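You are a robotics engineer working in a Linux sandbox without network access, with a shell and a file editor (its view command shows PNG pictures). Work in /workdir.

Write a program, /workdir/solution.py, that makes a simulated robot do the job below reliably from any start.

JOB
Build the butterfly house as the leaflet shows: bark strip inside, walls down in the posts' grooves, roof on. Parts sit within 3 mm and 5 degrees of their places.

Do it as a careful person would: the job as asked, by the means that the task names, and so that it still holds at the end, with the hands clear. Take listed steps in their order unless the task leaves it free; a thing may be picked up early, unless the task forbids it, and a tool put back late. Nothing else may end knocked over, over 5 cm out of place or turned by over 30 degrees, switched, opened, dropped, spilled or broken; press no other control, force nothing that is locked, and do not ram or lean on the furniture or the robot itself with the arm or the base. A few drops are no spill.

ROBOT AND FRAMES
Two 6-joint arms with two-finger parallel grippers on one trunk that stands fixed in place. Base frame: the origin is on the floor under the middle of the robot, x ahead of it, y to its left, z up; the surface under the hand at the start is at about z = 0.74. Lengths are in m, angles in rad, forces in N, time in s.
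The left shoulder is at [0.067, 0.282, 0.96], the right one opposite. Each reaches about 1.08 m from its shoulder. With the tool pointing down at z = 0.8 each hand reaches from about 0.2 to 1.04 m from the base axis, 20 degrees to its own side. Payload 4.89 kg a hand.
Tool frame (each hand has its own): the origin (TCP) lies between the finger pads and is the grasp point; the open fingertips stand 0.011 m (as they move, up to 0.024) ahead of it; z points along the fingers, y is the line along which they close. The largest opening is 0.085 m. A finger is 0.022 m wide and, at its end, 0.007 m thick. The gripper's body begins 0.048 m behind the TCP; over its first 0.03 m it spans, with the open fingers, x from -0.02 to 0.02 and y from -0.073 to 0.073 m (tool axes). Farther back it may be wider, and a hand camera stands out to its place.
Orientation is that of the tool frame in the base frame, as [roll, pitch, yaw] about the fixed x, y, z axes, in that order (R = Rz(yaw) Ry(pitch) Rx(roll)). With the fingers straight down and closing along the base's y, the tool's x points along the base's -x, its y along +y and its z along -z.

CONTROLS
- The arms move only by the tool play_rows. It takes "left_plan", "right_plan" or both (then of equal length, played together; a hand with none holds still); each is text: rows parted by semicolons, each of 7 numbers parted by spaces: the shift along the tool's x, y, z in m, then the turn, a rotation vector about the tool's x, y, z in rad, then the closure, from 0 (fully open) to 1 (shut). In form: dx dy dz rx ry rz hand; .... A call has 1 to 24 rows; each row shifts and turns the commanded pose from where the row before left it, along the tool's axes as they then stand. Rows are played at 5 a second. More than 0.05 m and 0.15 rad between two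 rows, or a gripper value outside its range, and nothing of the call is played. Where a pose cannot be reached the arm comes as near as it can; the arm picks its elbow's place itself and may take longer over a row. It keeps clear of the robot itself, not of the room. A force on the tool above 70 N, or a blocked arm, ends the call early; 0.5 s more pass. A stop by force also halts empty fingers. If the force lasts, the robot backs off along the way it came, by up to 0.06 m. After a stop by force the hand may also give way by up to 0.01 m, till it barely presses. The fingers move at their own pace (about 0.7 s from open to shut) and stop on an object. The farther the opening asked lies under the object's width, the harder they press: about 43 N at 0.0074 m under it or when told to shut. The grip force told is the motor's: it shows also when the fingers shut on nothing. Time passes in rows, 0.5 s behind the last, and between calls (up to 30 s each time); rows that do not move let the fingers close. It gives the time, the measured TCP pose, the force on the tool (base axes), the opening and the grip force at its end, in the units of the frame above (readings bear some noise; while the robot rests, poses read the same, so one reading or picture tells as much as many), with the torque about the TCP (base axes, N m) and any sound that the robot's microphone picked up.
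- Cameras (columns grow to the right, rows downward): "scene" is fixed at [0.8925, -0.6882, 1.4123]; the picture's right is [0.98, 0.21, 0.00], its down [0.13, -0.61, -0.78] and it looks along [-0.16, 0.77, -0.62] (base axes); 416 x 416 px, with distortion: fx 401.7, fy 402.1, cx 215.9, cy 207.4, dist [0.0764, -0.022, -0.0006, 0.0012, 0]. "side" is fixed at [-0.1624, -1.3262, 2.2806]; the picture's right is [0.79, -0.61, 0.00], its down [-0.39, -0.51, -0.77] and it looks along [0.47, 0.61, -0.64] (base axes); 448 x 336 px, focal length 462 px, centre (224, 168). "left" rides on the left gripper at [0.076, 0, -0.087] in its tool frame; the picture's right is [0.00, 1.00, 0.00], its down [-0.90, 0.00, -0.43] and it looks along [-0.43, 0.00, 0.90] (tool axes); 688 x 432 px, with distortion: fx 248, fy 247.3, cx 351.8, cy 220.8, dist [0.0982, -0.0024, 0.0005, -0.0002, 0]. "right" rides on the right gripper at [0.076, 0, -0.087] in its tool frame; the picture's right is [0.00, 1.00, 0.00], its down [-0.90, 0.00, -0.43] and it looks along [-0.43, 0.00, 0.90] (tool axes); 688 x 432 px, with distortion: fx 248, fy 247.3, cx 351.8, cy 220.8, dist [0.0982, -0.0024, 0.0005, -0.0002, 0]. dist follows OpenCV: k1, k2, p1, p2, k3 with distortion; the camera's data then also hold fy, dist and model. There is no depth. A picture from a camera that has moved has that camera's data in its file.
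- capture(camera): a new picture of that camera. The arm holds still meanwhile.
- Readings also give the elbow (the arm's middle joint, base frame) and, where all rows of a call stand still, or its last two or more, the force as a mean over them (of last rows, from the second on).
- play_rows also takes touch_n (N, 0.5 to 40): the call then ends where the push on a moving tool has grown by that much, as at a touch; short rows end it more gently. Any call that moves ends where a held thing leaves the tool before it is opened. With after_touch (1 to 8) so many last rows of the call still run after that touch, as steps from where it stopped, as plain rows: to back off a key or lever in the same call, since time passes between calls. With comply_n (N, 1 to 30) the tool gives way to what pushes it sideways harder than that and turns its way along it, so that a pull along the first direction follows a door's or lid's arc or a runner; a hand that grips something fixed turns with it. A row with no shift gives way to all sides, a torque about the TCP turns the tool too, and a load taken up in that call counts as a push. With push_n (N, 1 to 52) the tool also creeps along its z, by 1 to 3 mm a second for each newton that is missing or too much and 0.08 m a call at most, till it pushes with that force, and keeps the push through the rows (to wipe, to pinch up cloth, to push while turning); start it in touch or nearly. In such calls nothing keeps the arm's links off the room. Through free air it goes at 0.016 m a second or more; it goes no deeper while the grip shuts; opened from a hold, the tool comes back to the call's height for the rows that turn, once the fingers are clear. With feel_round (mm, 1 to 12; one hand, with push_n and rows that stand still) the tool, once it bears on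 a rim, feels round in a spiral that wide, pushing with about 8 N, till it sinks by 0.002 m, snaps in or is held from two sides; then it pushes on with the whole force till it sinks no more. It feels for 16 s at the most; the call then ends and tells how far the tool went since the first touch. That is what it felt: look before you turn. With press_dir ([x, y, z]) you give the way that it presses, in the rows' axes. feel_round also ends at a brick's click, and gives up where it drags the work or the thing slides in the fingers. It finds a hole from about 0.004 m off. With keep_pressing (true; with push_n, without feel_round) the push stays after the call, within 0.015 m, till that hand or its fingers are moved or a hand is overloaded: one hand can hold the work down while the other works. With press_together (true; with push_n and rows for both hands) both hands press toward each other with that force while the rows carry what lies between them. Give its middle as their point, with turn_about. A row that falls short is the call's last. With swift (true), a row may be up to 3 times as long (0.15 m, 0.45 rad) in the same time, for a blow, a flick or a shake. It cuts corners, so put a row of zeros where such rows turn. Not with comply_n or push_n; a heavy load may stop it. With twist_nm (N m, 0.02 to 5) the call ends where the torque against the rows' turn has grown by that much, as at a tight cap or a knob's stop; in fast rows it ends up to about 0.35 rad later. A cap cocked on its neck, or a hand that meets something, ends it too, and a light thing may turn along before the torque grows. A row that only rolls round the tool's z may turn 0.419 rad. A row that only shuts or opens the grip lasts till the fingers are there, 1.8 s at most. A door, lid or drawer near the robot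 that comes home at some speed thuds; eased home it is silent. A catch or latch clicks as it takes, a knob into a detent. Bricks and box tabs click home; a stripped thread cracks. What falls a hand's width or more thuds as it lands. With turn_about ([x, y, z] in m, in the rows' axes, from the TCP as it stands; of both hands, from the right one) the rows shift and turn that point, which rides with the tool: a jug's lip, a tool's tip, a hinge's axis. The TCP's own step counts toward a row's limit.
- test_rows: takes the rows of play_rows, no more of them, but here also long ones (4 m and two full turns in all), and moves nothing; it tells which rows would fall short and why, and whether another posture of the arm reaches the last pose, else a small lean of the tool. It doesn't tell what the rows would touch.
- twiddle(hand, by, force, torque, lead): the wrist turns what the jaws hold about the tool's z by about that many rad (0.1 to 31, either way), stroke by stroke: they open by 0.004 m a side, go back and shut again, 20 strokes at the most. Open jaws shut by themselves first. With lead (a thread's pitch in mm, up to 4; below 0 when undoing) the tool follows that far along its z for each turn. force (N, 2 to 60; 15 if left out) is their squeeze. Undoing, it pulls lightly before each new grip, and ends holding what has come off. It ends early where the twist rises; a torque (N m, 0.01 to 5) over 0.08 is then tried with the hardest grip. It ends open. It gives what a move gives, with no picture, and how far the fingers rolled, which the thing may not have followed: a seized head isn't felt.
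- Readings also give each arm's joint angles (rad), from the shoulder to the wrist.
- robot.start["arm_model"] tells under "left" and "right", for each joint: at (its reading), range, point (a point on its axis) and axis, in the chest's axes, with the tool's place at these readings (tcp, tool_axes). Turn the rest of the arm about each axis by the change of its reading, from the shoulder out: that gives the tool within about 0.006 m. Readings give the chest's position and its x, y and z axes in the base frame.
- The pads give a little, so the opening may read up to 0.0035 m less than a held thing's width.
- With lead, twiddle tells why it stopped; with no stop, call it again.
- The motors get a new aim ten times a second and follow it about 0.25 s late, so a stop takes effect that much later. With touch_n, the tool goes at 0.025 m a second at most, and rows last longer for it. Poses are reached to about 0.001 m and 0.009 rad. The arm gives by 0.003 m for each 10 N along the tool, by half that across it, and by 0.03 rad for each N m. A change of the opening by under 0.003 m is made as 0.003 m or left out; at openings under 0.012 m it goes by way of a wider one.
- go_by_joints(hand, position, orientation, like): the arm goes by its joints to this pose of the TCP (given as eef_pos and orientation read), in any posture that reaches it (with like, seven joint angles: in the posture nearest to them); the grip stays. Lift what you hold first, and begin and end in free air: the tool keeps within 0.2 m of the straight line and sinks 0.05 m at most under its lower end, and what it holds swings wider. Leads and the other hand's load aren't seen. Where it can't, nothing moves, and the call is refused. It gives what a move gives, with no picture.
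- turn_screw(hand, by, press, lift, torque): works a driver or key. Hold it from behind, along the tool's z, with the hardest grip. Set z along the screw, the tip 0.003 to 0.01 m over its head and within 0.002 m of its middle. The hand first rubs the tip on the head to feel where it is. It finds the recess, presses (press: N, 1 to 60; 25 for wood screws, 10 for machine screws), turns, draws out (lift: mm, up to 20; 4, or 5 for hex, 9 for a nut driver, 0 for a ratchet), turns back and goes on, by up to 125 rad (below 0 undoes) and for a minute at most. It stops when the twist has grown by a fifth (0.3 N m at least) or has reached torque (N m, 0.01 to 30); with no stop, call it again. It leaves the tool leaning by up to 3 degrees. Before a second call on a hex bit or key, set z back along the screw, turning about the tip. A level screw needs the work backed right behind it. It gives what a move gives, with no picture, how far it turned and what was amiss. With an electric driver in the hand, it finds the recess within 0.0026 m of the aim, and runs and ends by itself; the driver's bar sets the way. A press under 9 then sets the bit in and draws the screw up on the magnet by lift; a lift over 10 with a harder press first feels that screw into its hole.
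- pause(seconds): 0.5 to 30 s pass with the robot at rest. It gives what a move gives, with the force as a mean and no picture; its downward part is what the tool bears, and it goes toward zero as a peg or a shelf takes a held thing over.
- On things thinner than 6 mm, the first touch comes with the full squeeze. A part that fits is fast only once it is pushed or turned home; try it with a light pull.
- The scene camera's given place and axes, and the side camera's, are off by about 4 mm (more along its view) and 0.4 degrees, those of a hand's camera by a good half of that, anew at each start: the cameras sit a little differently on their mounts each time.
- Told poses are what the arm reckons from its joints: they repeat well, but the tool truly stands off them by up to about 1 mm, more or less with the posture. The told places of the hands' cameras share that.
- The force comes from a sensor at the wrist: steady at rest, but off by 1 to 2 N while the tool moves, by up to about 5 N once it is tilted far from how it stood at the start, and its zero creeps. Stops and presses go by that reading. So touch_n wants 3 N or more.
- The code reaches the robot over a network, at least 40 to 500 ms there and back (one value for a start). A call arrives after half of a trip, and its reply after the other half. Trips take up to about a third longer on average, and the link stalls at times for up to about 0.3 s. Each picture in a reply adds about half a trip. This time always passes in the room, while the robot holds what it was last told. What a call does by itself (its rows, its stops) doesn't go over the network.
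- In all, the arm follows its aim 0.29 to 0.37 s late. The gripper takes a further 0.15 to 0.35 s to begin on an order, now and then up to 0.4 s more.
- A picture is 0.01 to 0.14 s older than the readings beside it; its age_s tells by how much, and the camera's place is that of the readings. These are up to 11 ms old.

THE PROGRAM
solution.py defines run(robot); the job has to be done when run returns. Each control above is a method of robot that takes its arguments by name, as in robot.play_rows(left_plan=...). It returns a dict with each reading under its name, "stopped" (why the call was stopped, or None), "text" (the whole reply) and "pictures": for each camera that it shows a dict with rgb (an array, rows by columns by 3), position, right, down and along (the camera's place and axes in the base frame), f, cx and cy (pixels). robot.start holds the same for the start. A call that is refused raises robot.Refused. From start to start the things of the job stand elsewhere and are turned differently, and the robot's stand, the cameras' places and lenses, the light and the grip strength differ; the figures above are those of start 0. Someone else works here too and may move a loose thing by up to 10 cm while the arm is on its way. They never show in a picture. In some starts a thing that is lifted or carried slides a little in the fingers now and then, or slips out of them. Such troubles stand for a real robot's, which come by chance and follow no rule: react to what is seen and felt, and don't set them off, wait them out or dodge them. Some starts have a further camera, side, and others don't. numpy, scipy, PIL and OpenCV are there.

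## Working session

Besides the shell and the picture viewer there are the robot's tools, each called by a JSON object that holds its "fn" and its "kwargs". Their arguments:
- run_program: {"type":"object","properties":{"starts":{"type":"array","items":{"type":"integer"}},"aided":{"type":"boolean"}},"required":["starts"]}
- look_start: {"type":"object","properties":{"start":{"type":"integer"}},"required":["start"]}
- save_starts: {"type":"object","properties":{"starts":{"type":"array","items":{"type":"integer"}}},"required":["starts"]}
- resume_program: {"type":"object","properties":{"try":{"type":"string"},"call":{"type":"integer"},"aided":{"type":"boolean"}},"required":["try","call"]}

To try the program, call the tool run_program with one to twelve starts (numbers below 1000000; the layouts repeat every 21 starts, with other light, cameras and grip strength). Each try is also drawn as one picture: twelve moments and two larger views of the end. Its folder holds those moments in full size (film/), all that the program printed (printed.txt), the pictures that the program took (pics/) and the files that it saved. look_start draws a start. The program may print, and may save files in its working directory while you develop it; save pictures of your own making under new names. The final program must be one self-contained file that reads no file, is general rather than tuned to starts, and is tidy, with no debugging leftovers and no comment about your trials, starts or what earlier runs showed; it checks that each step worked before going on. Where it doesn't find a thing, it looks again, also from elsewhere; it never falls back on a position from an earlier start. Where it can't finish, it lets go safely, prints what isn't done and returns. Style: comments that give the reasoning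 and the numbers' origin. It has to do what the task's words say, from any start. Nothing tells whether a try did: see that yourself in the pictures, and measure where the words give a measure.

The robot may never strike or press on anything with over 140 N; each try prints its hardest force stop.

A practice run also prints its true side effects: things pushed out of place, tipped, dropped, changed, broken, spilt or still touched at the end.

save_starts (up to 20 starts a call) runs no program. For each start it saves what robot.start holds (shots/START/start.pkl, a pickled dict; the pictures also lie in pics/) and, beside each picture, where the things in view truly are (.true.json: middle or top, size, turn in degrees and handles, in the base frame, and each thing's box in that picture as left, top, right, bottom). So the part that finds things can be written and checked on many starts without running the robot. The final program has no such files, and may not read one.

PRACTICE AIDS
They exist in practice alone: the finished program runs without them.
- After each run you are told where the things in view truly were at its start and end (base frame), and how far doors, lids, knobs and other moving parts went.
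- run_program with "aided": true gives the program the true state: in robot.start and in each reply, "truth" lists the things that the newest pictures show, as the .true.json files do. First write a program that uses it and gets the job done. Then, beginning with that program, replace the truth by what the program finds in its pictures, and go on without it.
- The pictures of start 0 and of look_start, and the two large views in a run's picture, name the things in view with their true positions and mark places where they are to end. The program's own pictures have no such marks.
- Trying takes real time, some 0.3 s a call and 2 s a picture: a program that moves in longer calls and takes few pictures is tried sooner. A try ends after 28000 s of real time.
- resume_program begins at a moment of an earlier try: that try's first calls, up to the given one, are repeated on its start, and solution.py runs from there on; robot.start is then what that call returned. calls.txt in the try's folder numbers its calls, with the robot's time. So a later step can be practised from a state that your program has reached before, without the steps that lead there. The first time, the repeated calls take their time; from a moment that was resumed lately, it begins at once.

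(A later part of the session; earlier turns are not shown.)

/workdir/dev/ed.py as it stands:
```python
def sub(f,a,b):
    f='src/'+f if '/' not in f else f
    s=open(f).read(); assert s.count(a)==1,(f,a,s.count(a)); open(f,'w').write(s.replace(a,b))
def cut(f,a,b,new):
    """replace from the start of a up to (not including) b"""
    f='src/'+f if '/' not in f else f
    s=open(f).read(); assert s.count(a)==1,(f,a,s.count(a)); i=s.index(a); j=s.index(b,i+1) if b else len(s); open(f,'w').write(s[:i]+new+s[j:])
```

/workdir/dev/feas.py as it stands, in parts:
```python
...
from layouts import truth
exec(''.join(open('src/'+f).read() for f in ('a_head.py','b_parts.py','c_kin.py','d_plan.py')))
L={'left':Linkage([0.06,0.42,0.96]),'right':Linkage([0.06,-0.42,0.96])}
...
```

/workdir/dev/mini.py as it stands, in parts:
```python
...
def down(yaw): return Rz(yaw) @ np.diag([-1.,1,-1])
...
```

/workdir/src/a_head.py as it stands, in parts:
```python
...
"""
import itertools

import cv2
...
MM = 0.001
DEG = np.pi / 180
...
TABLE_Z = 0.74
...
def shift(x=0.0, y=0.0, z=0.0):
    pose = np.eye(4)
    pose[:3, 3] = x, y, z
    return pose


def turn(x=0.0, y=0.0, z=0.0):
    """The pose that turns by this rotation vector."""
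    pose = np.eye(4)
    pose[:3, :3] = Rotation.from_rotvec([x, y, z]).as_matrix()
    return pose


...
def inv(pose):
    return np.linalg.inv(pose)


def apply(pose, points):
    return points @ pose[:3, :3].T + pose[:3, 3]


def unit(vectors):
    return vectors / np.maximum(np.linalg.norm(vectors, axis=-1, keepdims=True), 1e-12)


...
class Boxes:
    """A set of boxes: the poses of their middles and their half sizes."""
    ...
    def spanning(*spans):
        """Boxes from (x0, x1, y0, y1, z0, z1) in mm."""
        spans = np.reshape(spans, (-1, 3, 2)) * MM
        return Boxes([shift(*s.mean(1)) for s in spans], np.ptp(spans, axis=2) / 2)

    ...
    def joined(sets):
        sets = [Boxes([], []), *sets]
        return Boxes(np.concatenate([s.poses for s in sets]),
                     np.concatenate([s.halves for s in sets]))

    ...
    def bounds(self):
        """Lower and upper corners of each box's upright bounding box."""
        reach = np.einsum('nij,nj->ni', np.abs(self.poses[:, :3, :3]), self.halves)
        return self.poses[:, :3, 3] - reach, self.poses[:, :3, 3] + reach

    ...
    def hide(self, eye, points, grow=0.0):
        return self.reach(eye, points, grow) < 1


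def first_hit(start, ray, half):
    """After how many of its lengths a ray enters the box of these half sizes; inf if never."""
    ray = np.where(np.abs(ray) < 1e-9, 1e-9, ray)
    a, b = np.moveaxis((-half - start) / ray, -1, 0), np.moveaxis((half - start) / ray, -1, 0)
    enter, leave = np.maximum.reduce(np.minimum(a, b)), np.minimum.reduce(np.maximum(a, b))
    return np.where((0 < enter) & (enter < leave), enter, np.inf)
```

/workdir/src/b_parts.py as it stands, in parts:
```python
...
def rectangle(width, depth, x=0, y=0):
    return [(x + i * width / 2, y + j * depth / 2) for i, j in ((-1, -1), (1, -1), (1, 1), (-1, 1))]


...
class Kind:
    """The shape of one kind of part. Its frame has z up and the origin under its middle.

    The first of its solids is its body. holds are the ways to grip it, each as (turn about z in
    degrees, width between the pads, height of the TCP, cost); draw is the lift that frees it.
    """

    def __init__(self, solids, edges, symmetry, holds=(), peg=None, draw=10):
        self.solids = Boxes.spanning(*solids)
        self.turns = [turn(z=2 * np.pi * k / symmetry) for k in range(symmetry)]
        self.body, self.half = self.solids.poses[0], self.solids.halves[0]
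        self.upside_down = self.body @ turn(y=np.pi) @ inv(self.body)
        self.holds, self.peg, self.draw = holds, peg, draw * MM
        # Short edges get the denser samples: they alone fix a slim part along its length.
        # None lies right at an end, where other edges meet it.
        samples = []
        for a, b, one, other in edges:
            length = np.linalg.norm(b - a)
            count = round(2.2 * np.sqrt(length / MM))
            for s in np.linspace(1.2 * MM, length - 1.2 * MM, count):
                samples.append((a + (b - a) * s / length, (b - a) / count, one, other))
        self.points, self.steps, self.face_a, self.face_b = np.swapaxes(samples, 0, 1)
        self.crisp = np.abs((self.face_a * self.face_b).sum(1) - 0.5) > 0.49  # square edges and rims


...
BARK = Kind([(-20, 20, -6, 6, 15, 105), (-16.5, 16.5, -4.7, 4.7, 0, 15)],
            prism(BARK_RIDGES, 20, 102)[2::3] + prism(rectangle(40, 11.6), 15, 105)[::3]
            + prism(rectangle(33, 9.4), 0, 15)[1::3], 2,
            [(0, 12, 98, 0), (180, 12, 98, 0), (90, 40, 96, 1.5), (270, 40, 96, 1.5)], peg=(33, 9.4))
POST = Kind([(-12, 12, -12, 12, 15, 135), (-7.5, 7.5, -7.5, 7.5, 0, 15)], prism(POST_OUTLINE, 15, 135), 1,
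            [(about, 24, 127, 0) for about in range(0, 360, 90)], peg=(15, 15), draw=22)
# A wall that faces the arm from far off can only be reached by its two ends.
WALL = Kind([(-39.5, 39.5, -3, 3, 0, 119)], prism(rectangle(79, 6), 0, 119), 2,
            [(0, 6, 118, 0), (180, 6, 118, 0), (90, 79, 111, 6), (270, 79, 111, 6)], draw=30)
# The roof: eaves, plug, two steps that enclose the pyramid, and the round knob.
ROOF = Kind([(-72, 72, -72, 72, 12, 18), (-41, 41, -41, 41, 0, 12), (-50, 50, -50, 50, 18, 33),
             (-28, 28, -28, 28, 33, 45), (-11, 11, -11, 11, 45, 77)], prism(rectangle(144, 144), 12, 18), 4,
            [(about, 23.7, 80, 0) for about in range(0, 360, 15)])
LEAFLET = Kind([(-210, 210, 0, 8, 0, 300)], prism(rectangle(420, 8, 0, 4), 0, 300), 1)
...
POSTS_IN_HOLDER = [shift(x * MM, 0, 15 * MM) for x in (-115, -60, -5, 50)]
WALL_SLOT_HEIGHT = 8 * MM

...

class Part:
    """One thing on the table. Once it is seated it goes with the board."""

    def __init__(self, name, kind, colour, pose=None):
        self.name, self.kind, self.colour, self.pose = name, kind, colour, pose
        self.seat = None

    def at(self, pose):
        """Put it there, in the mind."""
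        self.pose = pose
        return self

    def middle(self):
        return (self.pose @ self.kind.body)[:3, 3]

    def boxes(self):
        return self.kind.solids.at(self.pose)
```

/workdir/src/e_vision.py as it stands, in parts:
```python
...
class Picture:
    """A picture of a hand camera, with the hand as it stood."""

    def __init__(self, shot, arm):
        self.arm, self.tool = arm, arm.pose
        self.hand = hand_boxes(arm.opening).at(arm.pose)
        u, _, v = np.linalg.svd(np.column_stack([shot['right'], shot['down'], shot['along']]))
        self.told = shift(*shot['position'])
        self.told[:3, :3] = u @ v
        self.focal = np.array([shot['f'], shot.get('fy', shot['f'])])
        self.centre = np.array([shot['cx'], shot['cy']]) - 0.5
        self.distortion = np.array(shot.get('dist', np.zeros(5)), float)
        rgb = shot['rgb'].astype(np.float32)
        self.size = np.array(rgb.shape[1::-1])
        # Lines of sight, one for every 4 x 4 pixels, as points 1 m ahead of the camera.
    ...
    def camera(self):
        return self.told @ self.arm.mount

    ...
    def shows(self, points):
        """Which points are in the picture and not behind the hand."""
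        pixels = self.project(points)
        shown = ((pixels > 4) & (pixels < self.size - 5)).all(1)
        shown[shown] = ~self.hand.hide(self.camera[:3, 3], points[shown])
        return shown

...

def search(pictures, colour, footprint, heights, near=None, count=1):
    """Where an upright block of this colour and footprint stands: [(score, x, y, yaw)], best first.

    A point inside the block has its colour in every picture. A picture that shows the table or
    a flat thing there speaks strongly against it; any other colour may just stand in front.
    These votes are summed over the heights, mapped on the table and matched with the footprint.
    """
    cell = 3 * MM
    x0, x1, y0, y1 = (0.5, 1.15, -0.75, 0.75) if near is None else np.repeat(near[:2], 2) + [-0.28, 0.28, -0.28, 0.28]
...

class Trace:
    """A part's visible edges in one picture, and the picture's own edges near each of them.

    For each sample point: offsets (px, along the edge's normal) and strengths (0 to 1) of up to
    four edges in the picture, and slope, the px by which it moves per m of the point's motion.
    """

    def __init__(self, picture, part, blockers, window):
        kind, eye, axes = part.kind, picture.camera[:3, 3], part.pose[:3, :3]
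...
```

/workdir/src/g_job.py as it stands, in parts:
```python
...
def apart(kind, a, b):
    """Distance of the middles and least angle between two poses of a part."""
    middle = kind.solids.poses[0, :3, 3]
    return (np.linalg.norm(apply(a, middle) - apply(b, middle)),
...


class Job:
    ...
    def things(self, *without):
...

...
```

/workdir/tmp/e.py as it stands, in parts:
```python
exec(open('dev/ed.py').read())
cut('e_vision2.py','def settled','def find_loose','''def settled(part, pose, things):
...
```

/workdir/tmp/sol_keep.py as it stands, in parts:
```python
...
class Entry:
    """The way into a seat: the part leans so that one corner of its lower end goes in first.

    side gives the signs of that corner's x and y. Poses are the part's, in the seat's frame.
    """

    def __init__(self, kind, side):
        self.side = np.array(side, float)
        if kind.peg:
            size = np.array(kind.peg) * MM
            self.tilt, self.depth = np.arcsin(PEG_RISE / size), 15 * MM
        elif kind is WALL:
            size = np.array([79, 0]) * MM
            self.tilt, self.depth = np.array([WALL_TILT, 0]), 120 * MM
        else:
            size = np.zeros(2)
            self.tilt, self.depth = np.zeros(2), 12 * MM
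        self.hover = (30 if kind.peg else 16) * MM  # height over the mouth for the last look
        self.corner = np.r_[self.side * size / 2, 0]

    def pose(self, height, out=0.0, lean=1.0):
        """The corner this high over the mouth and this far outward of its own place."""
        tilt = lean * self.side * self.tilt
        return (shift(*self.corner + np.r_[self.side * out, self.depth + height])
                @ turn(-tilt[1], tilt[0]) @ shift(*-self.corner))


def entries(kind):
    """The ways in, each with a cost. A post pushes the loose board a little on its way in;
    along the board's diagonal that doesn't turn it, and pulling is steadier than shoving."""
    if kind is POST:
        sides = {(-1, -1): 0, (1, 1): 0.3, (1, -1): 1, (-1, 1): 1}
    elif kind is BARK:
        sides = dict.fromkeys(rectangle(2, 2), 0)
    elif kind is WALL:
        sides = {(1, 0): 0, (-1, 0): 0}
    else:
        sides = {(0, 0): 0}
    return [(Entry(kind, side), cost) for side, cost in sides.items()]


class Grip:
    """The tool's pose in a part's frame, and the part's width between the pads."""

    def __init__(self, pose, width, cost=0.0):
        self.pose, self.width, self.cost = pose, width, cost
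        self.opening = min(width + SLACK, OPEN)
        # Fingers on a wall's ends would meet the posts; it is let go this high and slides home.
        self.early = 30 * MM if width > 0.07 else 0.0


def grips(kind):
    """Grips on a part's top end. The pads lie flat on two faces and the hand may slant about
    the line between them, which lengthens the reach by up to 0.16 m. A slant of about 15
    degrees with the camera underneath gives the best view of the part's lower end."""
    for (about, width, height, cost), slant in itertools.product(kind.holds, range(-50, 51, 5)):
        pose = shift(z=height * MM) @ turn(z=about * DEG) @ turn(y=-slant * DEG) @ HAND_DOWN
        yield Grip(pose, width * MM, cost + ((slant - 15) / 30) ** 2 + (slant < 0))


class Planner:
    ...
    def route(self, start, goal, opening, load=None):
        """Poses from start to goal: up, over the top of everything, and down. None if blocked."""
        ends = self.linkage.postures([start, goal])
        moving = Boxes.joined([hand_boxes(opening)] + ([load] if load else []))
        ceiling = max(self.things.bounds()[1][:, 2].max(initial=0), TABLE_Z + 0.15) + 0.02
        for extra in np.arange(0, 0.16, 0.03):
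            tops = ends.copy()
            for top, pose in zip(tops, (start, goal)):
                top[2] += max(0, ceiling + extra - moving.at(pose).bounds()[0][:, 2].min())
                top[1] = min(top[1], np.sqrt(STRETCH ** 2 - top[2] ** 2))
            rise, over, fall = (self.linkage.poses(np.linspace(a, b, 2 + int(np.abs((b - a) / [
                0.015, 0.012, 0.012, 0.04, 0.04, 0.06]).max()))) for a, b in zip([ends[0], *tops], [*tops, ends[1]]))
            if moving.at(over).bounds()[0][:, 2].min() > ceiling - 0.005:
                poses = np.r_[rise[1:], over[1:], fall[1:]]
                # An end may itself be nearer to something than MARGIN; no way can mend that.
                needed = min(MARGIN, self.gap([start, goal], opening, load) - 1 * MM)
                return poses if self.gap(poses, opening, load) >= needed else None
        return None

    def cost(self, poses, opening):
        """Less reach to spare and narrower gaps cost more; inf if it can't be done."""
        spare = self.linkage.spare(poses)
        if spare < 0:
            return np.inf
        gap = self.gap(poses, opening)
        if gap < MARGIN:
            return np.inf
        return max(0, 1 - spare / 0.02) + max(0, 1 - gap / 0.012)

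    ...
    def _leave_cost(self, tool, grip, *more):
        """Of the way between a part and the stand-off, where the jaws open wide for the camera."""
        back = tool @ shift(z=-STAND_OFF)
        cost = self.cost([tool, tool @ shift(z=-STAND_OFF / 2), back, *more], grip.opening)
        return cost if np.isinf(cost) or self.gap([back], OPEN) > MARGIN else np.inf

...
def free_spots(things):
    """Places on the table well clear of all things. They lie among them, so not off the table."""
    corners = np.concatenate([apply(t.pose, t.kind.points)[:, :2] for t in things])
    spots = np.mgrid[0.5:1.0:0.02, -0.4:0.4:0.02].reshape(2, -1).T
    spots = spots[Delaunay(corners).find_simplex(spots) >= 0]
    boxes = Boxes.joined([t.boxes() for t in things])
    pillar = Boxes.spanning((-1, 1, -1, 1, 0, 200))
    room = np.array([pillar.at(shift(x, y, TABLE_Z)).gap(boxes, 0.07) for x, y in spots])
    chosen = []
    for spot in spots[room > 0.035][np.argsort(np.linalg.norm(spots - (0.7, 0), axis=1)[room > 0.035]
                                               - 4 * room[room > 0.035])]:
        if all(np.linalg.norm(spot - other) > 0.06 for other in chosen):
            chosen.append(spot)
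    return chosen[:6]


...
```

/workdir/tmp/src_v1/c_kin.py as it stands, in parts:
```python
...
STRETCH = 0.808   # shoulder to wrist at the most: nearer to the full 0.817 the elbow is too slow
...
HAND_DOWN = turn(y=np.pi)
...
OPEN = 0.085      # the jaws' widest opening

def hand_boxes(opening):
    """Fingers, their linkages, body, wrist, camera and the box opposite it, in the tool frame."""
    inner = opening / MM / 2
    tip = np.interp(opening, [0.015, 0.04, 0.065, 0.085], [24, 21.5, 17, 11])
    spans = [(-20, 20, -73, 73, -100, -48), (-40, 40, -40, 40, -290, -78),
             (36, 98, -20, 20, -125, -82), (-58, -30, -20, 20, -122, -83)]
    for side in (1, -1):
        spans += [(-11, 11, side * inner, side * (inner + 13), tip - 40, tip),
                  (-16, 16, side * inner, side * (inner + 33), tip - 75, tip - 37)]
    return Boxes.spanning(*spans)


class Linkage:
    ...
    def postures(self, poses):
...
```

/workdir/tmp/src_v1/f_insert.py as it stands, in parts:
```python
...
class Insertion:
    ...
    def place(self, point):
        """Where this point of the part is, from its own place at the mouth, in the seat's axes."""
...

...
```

View /workdir/start0/pics/000_scene.png

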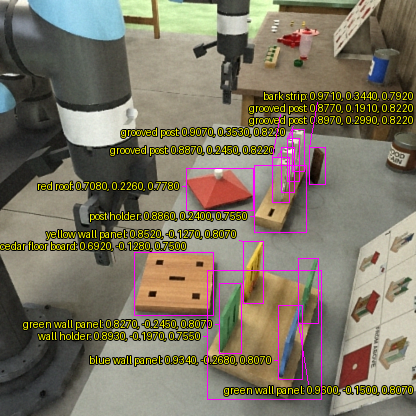

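```bash
cd /workdir; mkdir -p tmp/src_v2; cp src/*.py tmp/src_v2/; python - <<'EOF'
exec(open('dev/ed.py').read())
# --- parts
sub('b_parts.py','''    degrees, width between the pads, height of the TCP, cost); draw is the lift that frees it.
    """

    def __init__(self, solids, edges, symmetry, holds=(), peg=None, draw=10):''','''    degrees, width between the pads, height of the TCP, cost); peg is the size of its foot.
    """

    def __init__(self, solids, edges, symmetry, holds=(), peg=None):''')
sub('b_parts.py','self.holds, self.peg, self.draw = holds, peg, draw * MM','self.holds, self.peg = holds, peg')
sub('b_parts.py',', peg=(15, 15), draw=22)',', peg=(15, 15))')
sub('b_parts.py','(270, 79, 111, 6)], draw=30)','(270, 79, 111, 6)])')
sub('b_parts.py','WALL_SLOT_HEIGHT = 8 * MM','WALL_REST = shift(z=8 * MM)  # in a slot of their holder')
cut('b_parts.py','class Part:',None,'''class Part:
    """One thing on the table. While it stands in a base (a holder or the board) it goes with it.

    place is its pose in the base's frame, if it has a base; None means that it isn't known.
    """

    def __init__(self, name, kind, colour, place=None, base=None):
        self.name, self.kind, self.colour = name, kind, colour
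        self.place, self.base = place, base
        self.setbacks = 0

    @property
    def pose(self):
        if self.base is None:
            return self.place
        return None if self.base.pose is None else self.base.pose @ self.place

    @pose.setter
    def pose(self, pose):
        if pose is None:
            self.base = None
        self.place = pose if self.base is None else inv(self.base.pose) @ pose

    def at(self, pose):
        """Put it there, in the mind."""
        self.pose = pose
        return self

    def stand_in(self, base):
        pose, self.base = self.pose, base
        self.pose = pose

    def ghost(self, pose):
        return Part(self.name, self.kind, self.colour, pose)

    def middle(self):
        return (self.pose @ self.kind.body)[:3, 3]

    def boxes(self):
        return self.kind.solids.at(self.pose)

''')
# --- kinematics
sub('c_kin.py','''def hand_boxes(opening):
    """Fingers, their linkages, body, wrist, camera and the box opposite it, in the tool frame."""
    inner = opening / MM / 2
    tip = np.interp(opening, [0.015, 0.04, 0.065, 0.085], [24, 21.5, 17, 11])
''','''def fingertip(opening):
    """How far the fingertips stand ahead of the TCP: they swing forward as they close."""
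    return np.interp(opening, [0.015, 0.04, 0.065, 0.085], [0.024, 0.0215, 0.017, 0.011])


@functools.lru_cache
def hand_boxes(opening):
    """Fingers, their linkages, body, wrist, camera and the box opposite it, in the tool frame."""
    inner, tip = opening / MM / 2, fingertip(opening) / MM
''')
sub('a_head.py','import itertools\n','import functools\nimport itertools\n')
# --- vision
cut('e_vision.py','def search(','class Trace:','')
sub('e_vision.py','''    """A picture of a hand camera, with the hand as it stood."""

    def __init__(self, shot, arm):
        self.arm, self.tool = arm, arm.pose
        self.hand = hand_boxes(arm.opening).at(arm.pose)
''','''    """A picture of an arm's camera, with the boxes of the hands as they stood."""

    def __init__(self, shot, arm, hands):
        self.arm, self.hands = arm, hands
''')
sub('e_vision.py','not behind the hand."""','not behind a hand."""')
sub('e_vision.py','self.hand.hide(','self.hands.hide(')
EOF
cat > src/d_plan.py <<'EOF'

# ----------------------------------------------------------------------------- planning

TABLE = Boxes([shift(1.0, 0.0, TABLE_Z - 0.1)], [(0.6, 1.5, 0.1)])
MARGIN = 4 * MM      # least gap between the robot and a thing that it isn't to touch
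SLACK = 10 * MM      # the jaws are this much wider than a part while they pass over it
STAND_OFF = 65 * MM  # a part is looked at from this far back along the fingers
DETOUR_COST = 12     # dearer plans give way to those that grip the part more than once
MEETING = (0.78, 0.0, 1.02)  # where the hands pass a part: over the table and all that is on it
RUN_UP = 0.13        # from this far back the second hand comes straight in


class Entry:
    """The way into a seat: the part leans so that one corner of its lower end goes in first.

    side gives the signs of that corner's x and y. Poses are the part's, in the seat's frame.
    """

    # For each kind: the size of its lower end (mm), its tilts (degrees), the seat's depth and the
    # height over the seat's mouth for the last look (mm). A peg tilts as far as its play allows
    # at a depth of 4 mm; a wall's tilt lifts one end by 9 mm.
    WAYS = {BARK: (BARK.peg, (7, 9.5), 15, 30), POST: (POST.peg, (8, 8), 15, 30),
            WALL: ((79, 0), (6.5, 0), 120, 16), ROOF: ((0, 0), (0, 0), 12, 16)}

    def __init__(self, kind, side):
        size, tilt, depth, hover = map(np.array, self.WAYS[kind])
        self.size, self.tilt, self.depth, self.hover = size * MM, tilt * DEG, depth * MM, hover * MM
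        self.side = np.array(side, float)
        self.corner = np.r_[self.side * self.size / 2, 0]

    def pose(self, height, out=0.0, lean=1.0):
        """The corner this high over the mouth and this far outward of its own place."""
        tilt = lean * self.side * self.tilt
        return (shift(*self.corner + np.r_[self.side * out, self.depth + height])
                @ turn(-tilt[1], tilt[0]) @ shift(*-self.corner))


def entries(kind):
    """The ways in, each with a cost. A post pushes the loose board a little on its way in;
    along the board's diagonal that doesn't turn it, and pulling is steadier than shoving."""
    if kind is POST:
        sides = {(-1, -1): 0, (1, 1): 0.3, (1, -1): 1, (-1, 1): 1}
    elif kind is BARK:
        sides = dict.fromkeys(rectangle(2, 2), 0)
    elif kind is WALL:
        sides = {(1, 0): 0, (-1, 0): 0}
    else:
        sides = {(0, 0): 0}
    return [(Entry(kind, side), cost) for side, cost in sides.items()]


class Grip:
    """The tool's pose in a part's frame, and the part's width between the pads."""

    def __init__(self, pose, width, cost=0.0, on_top=True):
        self.pose, self.width, self.cost, self.on_top = pose, width, cost, on_top
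        self.opening = min(width + SLACK, OPEN)
        # Fingers on a wall's ends would meet the posts; it is let go this high and slides home.
        self.early = 30 * MM if width > 0.07 else 0.0


def top_grips(kind):
    """Grips on a part's top end. The pads lie flat on two faces and the hand may slant about
    the line between them, which lengthens the reach by up to 0.16 m. A slant of about 15
    degrees with the camera underneath gives the best view of the part's lower end."""
    for (about, width, height, cost), slant in itertools.product(kind.holds, range(-50, 51, 5)):
        pose = shift(z=height * MM) @ turn(z=about * DEG) @ turn(y=-slant * DEG) @ HAND_DOWN
        yield Grip(pose, width * MM, cost + ((slant - 15) / 30) ** 2 + (slant < 0))


def side_grips(kind):
    """Grips anywhere on a part's body and from any side, for one that lies or is to be passed on.

    The fingertips go in to several depths but stay 1 mm short of the far side, where the table
    may be. The less of the pads bears and the more they slant, the dearer the grip.
    """
    pad = np.mgrid[-10:11:2, 0:1, -24.5:0:1].reshape(3, -1).T * MM  # one point for each 2 square mm
    narrow = [axis for axis in range(3) if 2 * kind.half[axis] < OPEN - MARGIN]
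    for axis, sign, angle in itertools.product(narrow, (1, -1), np.arange(0, 360, 15) * DEG):
        y, width = sign * np.eye(3)[axis], 2 * kind.half[axis]
        z = np.roll([0, np.cos(angle), np.sin(angle)], axis)
        axes = np.column_stack([np.cross(y, z), y, z])
        across, along = kind.half @ np.abs(axes[:, [0, 2]])
        for aside in np.arange(-4, 5) * 14 * MM:
            if abs(aside) > max(across - 10 * MM, 0):
                continue
            entry = first_hit(axes @ [aside, 0, -1], z, kind.half) - 1
            for depth in np.array([24, 17, 11, 7.5, 5, 3]) * MM:
                points = (pad + [aside, 0, entry + depth]) @ axes.T
                beyond = (points * np.sign(z) - kind.half)[:, np.abs(z).argmax()].max()
                area = 2 * (np.abs(points) < kind.half).all(1).sum()
                if beyond < -1.2 * MM and area > 25:
                    pose = shift(*axes @ [aside, 0, entry + depth - fingertip(width)])
                    pose[:3, :3] = axes
                    cost = 150 / area + abs(np.sin(2 * angle)) + (aside / 0.05) ** 2
                    yield Grip(kind.body @ pose, width, cost, on_top=False)


def draw_height(part, things):
    """How far a part has to rise to be clear of all that it touches."""
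    boxes = part.boxes()
    tops = [thing.boxes().bounds()[1][:, 2].max() for thing in things
            if thing is not part and thing.kind is not LEAFLET and boxes.gap(thing.boxes()) < 1 * MM]
    return max(tops, default=TABLE_Z) - boxes.bounds()[0][:, 2].min() + 8 * MM


class Planner:
    """Checks an arm's poses against its reach, the things on the table and any more boxes.

    The tins are not among the things: they stand at the back, beyond the reach of the hands.
    """

    def __init__(self, linkage, things, *more):
        self.linkage = linkage
        self.room = Boxes.joined([TABLE, *more] + [thing.boxes() for thing in things])
        tops = [thing.boxes().bounds()[1][:, 2].max() for thing in things if thing.kind is not LEAFLET]
        self.ceiling = max([TABLE_Z + 0.15, *tops]) + 0.02

    def gap(self, poses, opening, load=None):
        moving = Boxes.joined([hand_boxes(opening)] + ([load] if load else []))
        return Boxes.joined([moving.at(poses), self.linkage.boxes(poses)]).gap(self.room)

    def route(self, start, goal, opening, load=None):
        """Poses from start to goal: up, over the top of everything, and down. None if blocked."""
        ends = self.linkage.postures([start, goal])
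        moving = Boxes.joined([hand_boxes(opening)] + ([load] if load else []))
        # An end may itself be nearer to something than MARGIN; no way can mend that.
        needed = min(MARGIN, self.gap([start, goal], opening, load) - 1 * MM)
        spacing = [0.015, 0.012, 0.012, 0.04, 0.04, 0.06]
        for extra in np.arange(0, 0.19, 0.03):
            tops = ends.copy()
            for top, pose in zip(tops, (start, goal)):
                top[2] += max(0, self.ceiling + extra - moving.at(pose).bounds()[0][:, 2].min())
                top[1] = min(top[1], np.sqrt(STRETCH ** 2 - top[2] ** 2))
            rise, over, fall = (self.linkage.poses(np.linspace(a, b, 2 + int(np.abs((b - a) / spacing).max())))
                                for a, b in zip([ends[0], *tops], [*tops, ends[1]]))
            poses = np.r_[rise[1:], over[1:], fall[1:]]
            if (moving.at(over).bounds()[0][:, 2].min() > self.ceiling - 0.005
                    and self.gap(poses, opening, load) >= needed):
                return poses
        return None

    def cost(self, poses, opening):
        """Less reach to spare and narrower gaps cost more; inf if it can't be done."""
        spare = self.linkage.spare(poses)
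        if spare < 0:
            return np.inf
        gap = self.gap(poses, opening)
        if gap < MARGIN:
            return np.inf
        return max(0, 1 - spare / 0.02) + max(0, 1 - gap / 0.012)

    def pick_cost(self, pose, grip, draw=10 * MM):
        """Of taking a part from this pose, or of setting it down there. The fingertips alone
        may come right down to what it lies on."""
        tool = pose @ grip.pose @ shift(z=-MARGIN)
        return self._leave_cost(tool, grip, shift(z=draw) @ tool)

    def _leave_cost(self, tool, grip, *more):
        """Of the way between a part and the stand-off, where the jaws open wide for the camera."""
        back = tool @ shift(z=-STAND_OFF)
        cost = self.cost([tool, tool @ shift(z=-STAND_OFF / 2), back, *more], grip.opening)
        return cost if np.isinf(cost) or self.gap([back], OPEN) > MARGIN else np.inf

    def seat_cost(self, kind, seat, grip, ways):
        """The cheapest (cost, turn, entry) for this grip, over the part's equal turns and the ways in."""
        best = (np.inf, None, None)
        for spin in kind.turns:
            cost = self._leave_cost(seat @ spin @ shift(z=grip.early) @ grip.pose, grip)
            for entry, extra in ways:
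                if cost + extra < best[0]:
                    way = [entry.pose(entry.hover), entry.pose(-4 * MM), entry.pose(-8 * MM, lean=0)]
                    total = cost + extra + self.cost(seat @ spin @ way @ grip.pose, grip.width)
                    if total < best[0]:
                        best = (total, spin, entry)
        return best

    def views(self, point):
        """Tool poses from which the camera sees this point from about 0.25 m."""
        for heading, slant, roll, back in itertools.product(range(0, 360, 45), (10, 35), (0, 180), (0.13, 0.2)):
            pose = (shift(*point) @ turn(z=heading * DEG) @ turn(y=-slant * DEG)
                    @ shift(z=back) @ turn(z=roll * DEG) @ HAND_DOWN)
            if self.linkage.spare(pose) > 0 and self.gap([pose], OPEN) > 0.02:
                yield pose


def free_spots(things):
    """Places on the table well clear of all things. They lie among them, so not off the table."""
    corners = np.concatenate([apply(t.pose, t.kind.points)[:, :2] for t in things])
    spots = np.mgrid[0.5:1.0:0.02, -0.4:0.4:0.02].reshape(2, -1).T
    spots = spots[Delaunay(corners).find_simplex(spots) >= 0]
    boxes = Boxes.joined([t.boxes() for t in things])
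    pillar = Boxes.spanning((-1, 1, -1, 1, 0, 200))
    room = np.array([pillar.at(shift(x, y, TABLE_Z)).gap(boxes, 0.09) for x, y in spots])
    chosen = []
    for i in np.argsort(np.linalg.norm(spots - (0.7, 0), axis=1) - 4 * room):
        if room[i] > 0.035 and all(np.linalg.norm(spots[i] - other) > 0.06 for other in chosen):
            chosen.append(spots[i])
    return chosen[:6]


class Plan:
    """An arm's grip on a part, and where it takes the part: by an entry into a seat (given in the
    board's frame), to a spot on the table, or to a spot in the air where the plan then takes over."""

    def __init__(self, cost=np.inf, arm=None, grip=None, seat=None, entry=None, spot=None, then=None):
        self.cost, self.arm, self.grip = cost, arm, grip
        self.seat, self.entry, self.spot, self.then = seat, entry, spot, then


def by_cost(plans):
    return sorted((plan for plan in plans if np.isfinite(plan.cost)), key=lambda plan: plan.cost)


class Errand:
    """Finds ways to bring one part from where it is, on the table or in a hand, into one seat."""

    def __init__(self, arms, part, seat, board, things):
        self.part, self.seat, self.board = part, seat, board
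        self.things = [thing for thing in things if thing is not part]
        self.planners = {arm: Planner(arm.linkage, self.things) for arm in arms}
        self.draw = draw_height(part, things)
        # After a setback the costs are shaken up, so that the same way isn't tried over and over.
        random = np.random.default_rng(part.setbacks)
        self.whim = lambda: min(part.setbacks, 2) * random.random()
        self.ways = [(entry, cost + self.whim()) for entry, cost in entries(part.kind)]

    def starts(self, grips, worthwhile=lambda cost: True):
        """The grips that can be had on the part, as plans that lead nowhere yet."""
        holders = [arm for arm in self.planners if arm.part is self.part]
        for arm in holders:
            yield Plan(0.0, arm, arm.grip)
        for grip in [] if holders else by_cost(grips):
            for arm, planner in self.planners.items():
                if worthwhile(grip.cost) and (self.part.pose @ grip.pose)[2, 2] < -0.4:
                    cost = grip.cost + self.whim() + planner.pick_cost(self.part.pose, grip, self.draw)
                    if np.isfinite(cost):
                        yield Plan(cost, arm, grip)

    def seated(self, start):
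        cost, spin, entry = self.planners[start.arm].seat_cost(
            self.part.kind, self.board.pose @ self.seat, start.grip, self.ways)
        return Plan() if entry is None else Plan(start.cost + cost, start.arm, start.grip, self.seat @ spin, entry)

    def direct(self):
        best = Plan()
        for start in self.starts(top_grips(self.part.kind), lambda cost: cost < best.cost):
            if start.grip.on_top and start.cost < best.cost:
                best = min(best, self.seated(start), key=lambda plan: plan.cost)
        return best

    def staged(self):
        """Stand the part on the table, where another grip or the other arm can carry on."""
        kind, best = self.part.kind, Plan()
        starts = by_cost(self.starts(top_grips(kind)))[:40]
        for (x, y), yaw in itertools.product(free_spots(self.things), np.arange(0, 360 / len(kind.turns), 30)):
            spot = shift(x, y, TABLE_Z) @ turn(z=yaw * DEG)
            if kind.solids.at(spot).gap(Boxes.joined([thing.boxes() for thing in self.things])) < 0.015:
                continue
            first = Plan()
            for start, spin in itertools.product(starts, kind.turns):
                if start.cost < min(first.cost, best.cost):
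                    cost = start.cost + self.planners[start.arm].pick_cost(spot @ spin, start.grip)
                    if cost < first.cost:
                        first = Plan(cost, start.arm, start.grip, spot=spot @ spin)
            if first.cost < best.cost:
                first.cost += Errand(self.planners, self.part.ghost(spot), self.seat, self.board, self.things).direct().cost
                best = min(best, first, key=lambda plan: plan.cost)
        return best

    def meeting(self, one, other):
        """A pose of the part in which both these plans' hands can hold it, or None.

        The hands come down from left and right, some 90 degrees apart.
        """
        left, right = sorted((one, other), key=lambda plan: -plan.arm.linkage.shoulder[1])
        tools = np.array([left.grip.pose, right.grip.pose])
        if not -0.6 < tools[0, :3, 2] @ tools[1, :3, 2] < 0.35:
            return None
        hands = [Boxes.joined([hand_boxes(plan.grip.opening).at([tool, tool @ shift(z=-STAND_OFF / 2)]),
                               hand_boxes(OPEN).at(tool @ shift(z=-STAND_OFF))])
                 for plan, tool in zip((left, right), tools)]
        if hands[0].gap(hands[1]) < 3 * MARGIN:
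            return None
        y, z = unit(tools[1, :3, 2] - tools[0, :3, 2]), -unit(tools[:, :3, 2].sum(0))
        frame = shift(*tools[:, :3, 3].mean(0))
        frame[:3, :3] = np.column_stack([np.cross(y, z), y, z])
        for about, slant in itertools.product((0, 25, -25), (10, 30)):
            pose = shift(*MEETING) @ turn(z=about * DEG) @ turn(y=-slant * DEG) @ inv(frame)
            if all(self.planners[plan.arm].cost([pose @ tool, pose @ tool @ shift(z=-RUN_UP)], OPEN) == 0
                   for plan, tool in zip((left, right), tools)):
                return pose
        return None

    def passed(self, start, takers):
        """The cheapest plan in which start's hand passes the part to one of these, sorted by cost."""
        for then in takers:
            spot = None if then.arm is start.arm else self.meeting(start, then)
            if spot is not None:
                return Plan(start.cost + then.cost + 3, start.arm, start.grip, spot=spot, then=then)
        return Plan()

    def handed_over(self):
        """Pass the part to the other hand; if need be, back again too."""
        kind, sides = self.part.kind, list(side_grips(self.part.kind))
        starts = by_cost(self.starts([*top_grips(kind), *sides]))
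        takers = by_cost(self.seated(Plan(grip.cost, arm, grip))
                         for arm in self.planners for grip in top_grips(kind)) if starts else []
        best = self.cheapest(starts, takers)
        if best.cost > DETOUR_COST:
            middles = by_cost(self.passed(Plan(grip.cost, arm, grip), takers)
                              for arm in self.planners for grip in by_cost(sides)[:150])
            best = min(best, self.cheapest(starts, middles), key=lambda plan: plan.cost)
        return best

    def cheapest(self, starts, takers):
        best = Plan()
        for start in starts:
            options = [then for then in takers if start.cost + then.cost + 3 < best.cost]
            best = min(best, self.passed(start, options), key=lambda plan: plan.cost)
        return best

    def best(self):
        """A wall can't stand on its tapered edge, and the roof's knob has room for one hand only."""
        plans = [self.direct()]
        if plans[0].cost > DETOUR_COST and self.part.kind is not WALL:
            plans.append(self.staged())
        if min(plan.cost for plan in plans) > DETOUR_COST and self.part.kind is not ROOF:
            plans.append(self.handed_over())
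        return min(plans, key=lambda plan: plan.cost)

EOF
```

```text
(no output)
```

```bash
cd /workdir; python - <<'EOF'
import glob,re,collections,numpy as np
D=collections.defaultdict(list)
for f in sorted(glob.glob('runs/02[01]_*/notes.txt')):
    for line in open(f).read().split('\n')[1:]:
        name=line.split()[0]
        for key in ('seated','part','held','house'):
            for m in re.finditer(key+r' ([\d.]+) \[([^\]]*)\]',line):
                D[key,name].append([float(m[1])]+[float(v) for v in m[2].split()])
        if 'staged' in line: print(f,line[:60])
for k,v in sorted(D.items()):
    v=np.array(v); print(k,len(v),'support',np.round(np.sort(v[:,0])[:4],2),'med %.2f'%np.median(v[:,0]),'max|d|',np.abs(v[:,1:]).max(0))
EOF
```

```text
runs/021_start10/notes.txt post 3 left cost 0.1 w 24 slant 20 staged@78; part 0.71 [-0.
('held', 'bark') 23 support [0.44 0.45 0.48 0.54] med 0.60 max|d| [0.9 1.1 3.5 0.3 2.2 0.3]
('held', 'blue') 9 support [0.71 0.8  0.81 0.81] med 0.82 max|d| [0.9 0.8 0.5 0.1 0.3 0.5]
('held', 'green') 18 support [0.69 0.73 0.74 0.75] med 0.79 max|d| [0.9 1.  5.  0.2 2.1 0.4]
('held', 'post') 45 support [0.06 0.43 0.48 0.49] med 0.67 max|d| [ 0.9  1.  19.7  0.5  1.1  0.5]
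('held', 'roof') 8 support [0.73 0.77 0.8  0.87] med 0.87 max|d| [1.5 0.8 3.2 0.6 3.1 2.5]
('held', 'yellow') 12 support [0.73 0.74 0.74 0.76] med 0.82 max|d| [1.5 0.9 3.2 0.3 1.  0.3]
('house', 'bark') 34 support [0.53 0.57 0.59 0.68] med 0.75 max|d| [4.4 4.2 0.6 0.  0.  0.6]
('house', 'blue') 18 support [0.55 0.56 0.57 0.58] med 0.60 max|d| [1.8 2.4 0.8 0.  0.  0.1]
('house', 'green') 36 support [0.42 0.44 0.45 0.5 ] med 0.57 max|d| [1.1 1.9 0.9 0.  0.  0.6]
('house', 'post') 85 support [0.03 0.48 0.48 0.48] med 0.63 max|d| [3.3 3.5 0.9 0.  0.  2.3]
('house', 'roof') 16 support [0.52 0.57 0.59 0.62] med 0.73 max|d| [2.  0.8 0.2 0.  0.  0.7]
('house', 'yellow') 21 support [0.48 0.49 0.56 0.57] med 0.64 max|d| [1.7 1.1 0.7 0.  0.  0.3]
('part', 'bark') 13 support [0.58 0.59 0.59 0.6 ] med 0.68 max|d| [1.5 1.6 0.6 0.2 0.3 2.7]
('part', 'blue') 9 support [0.84 0.86 0.88 0.88] med 0.89 max|d| [1.3 1.  0.1 0.2 0.1 0.4]
('part', 'green') 18 support [0.78 0.79 0.79 0.79] med 0.83 max|d| [1.4 0.7 0.2 0.3 0.1 0.4]
('part', 'post') 44 support [0.48 0.51 0.51 0.51] med 0.66 max|d| [2.  2.1 0.3 0.2 0.2 3.3]
('part', 'roof') 9 support [0.74 0.81 0.81 0.85] med 0.86 max|d| [1.  0.4 0.3 0.1 0.1 0.1]
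('part', 'yellow') 9 support [0.75 0.77 0.78 0.78] med 0.80 max|d| [1.1 0.9 0.2 0.3 0.2 0.3]
('seated', 'bark') 11 support [0.49 0.54 0.56 0.61] med 0.65 max|d| [0.2 0.3 2.5 0.3 0.6 0.8]
('seated', 'blue') 9 support [0.82 0.83 0.85 0.87] med 0.87 max|d| [0.  0.1 0.4 0.3 0.  0.5]
('seated', 'green') 18 support [0.63 0.65 0.68 0.7 ] med 0.79 max|d| [0.  0.1 2.4 0.2 0.1 0.5]
('seated', 'post') 41 support [0.47 0.48 0.51 0.52] med 0.69 max|d| [0.5 0.8 1.2 0.4 0.5 2.4]
('seated', 'roof') 8 support [0.79 0.82 0.83 0.83] med 0.84 max|d| [0.8 0.5 1.4 0.2 0.1 0.7]
('seated', 'yellow') 9 support [0.82 0.84 0.84 0.85] med 0.87 max|d| [0.  0.1 1.4 0.2 0.1 0.3]
```

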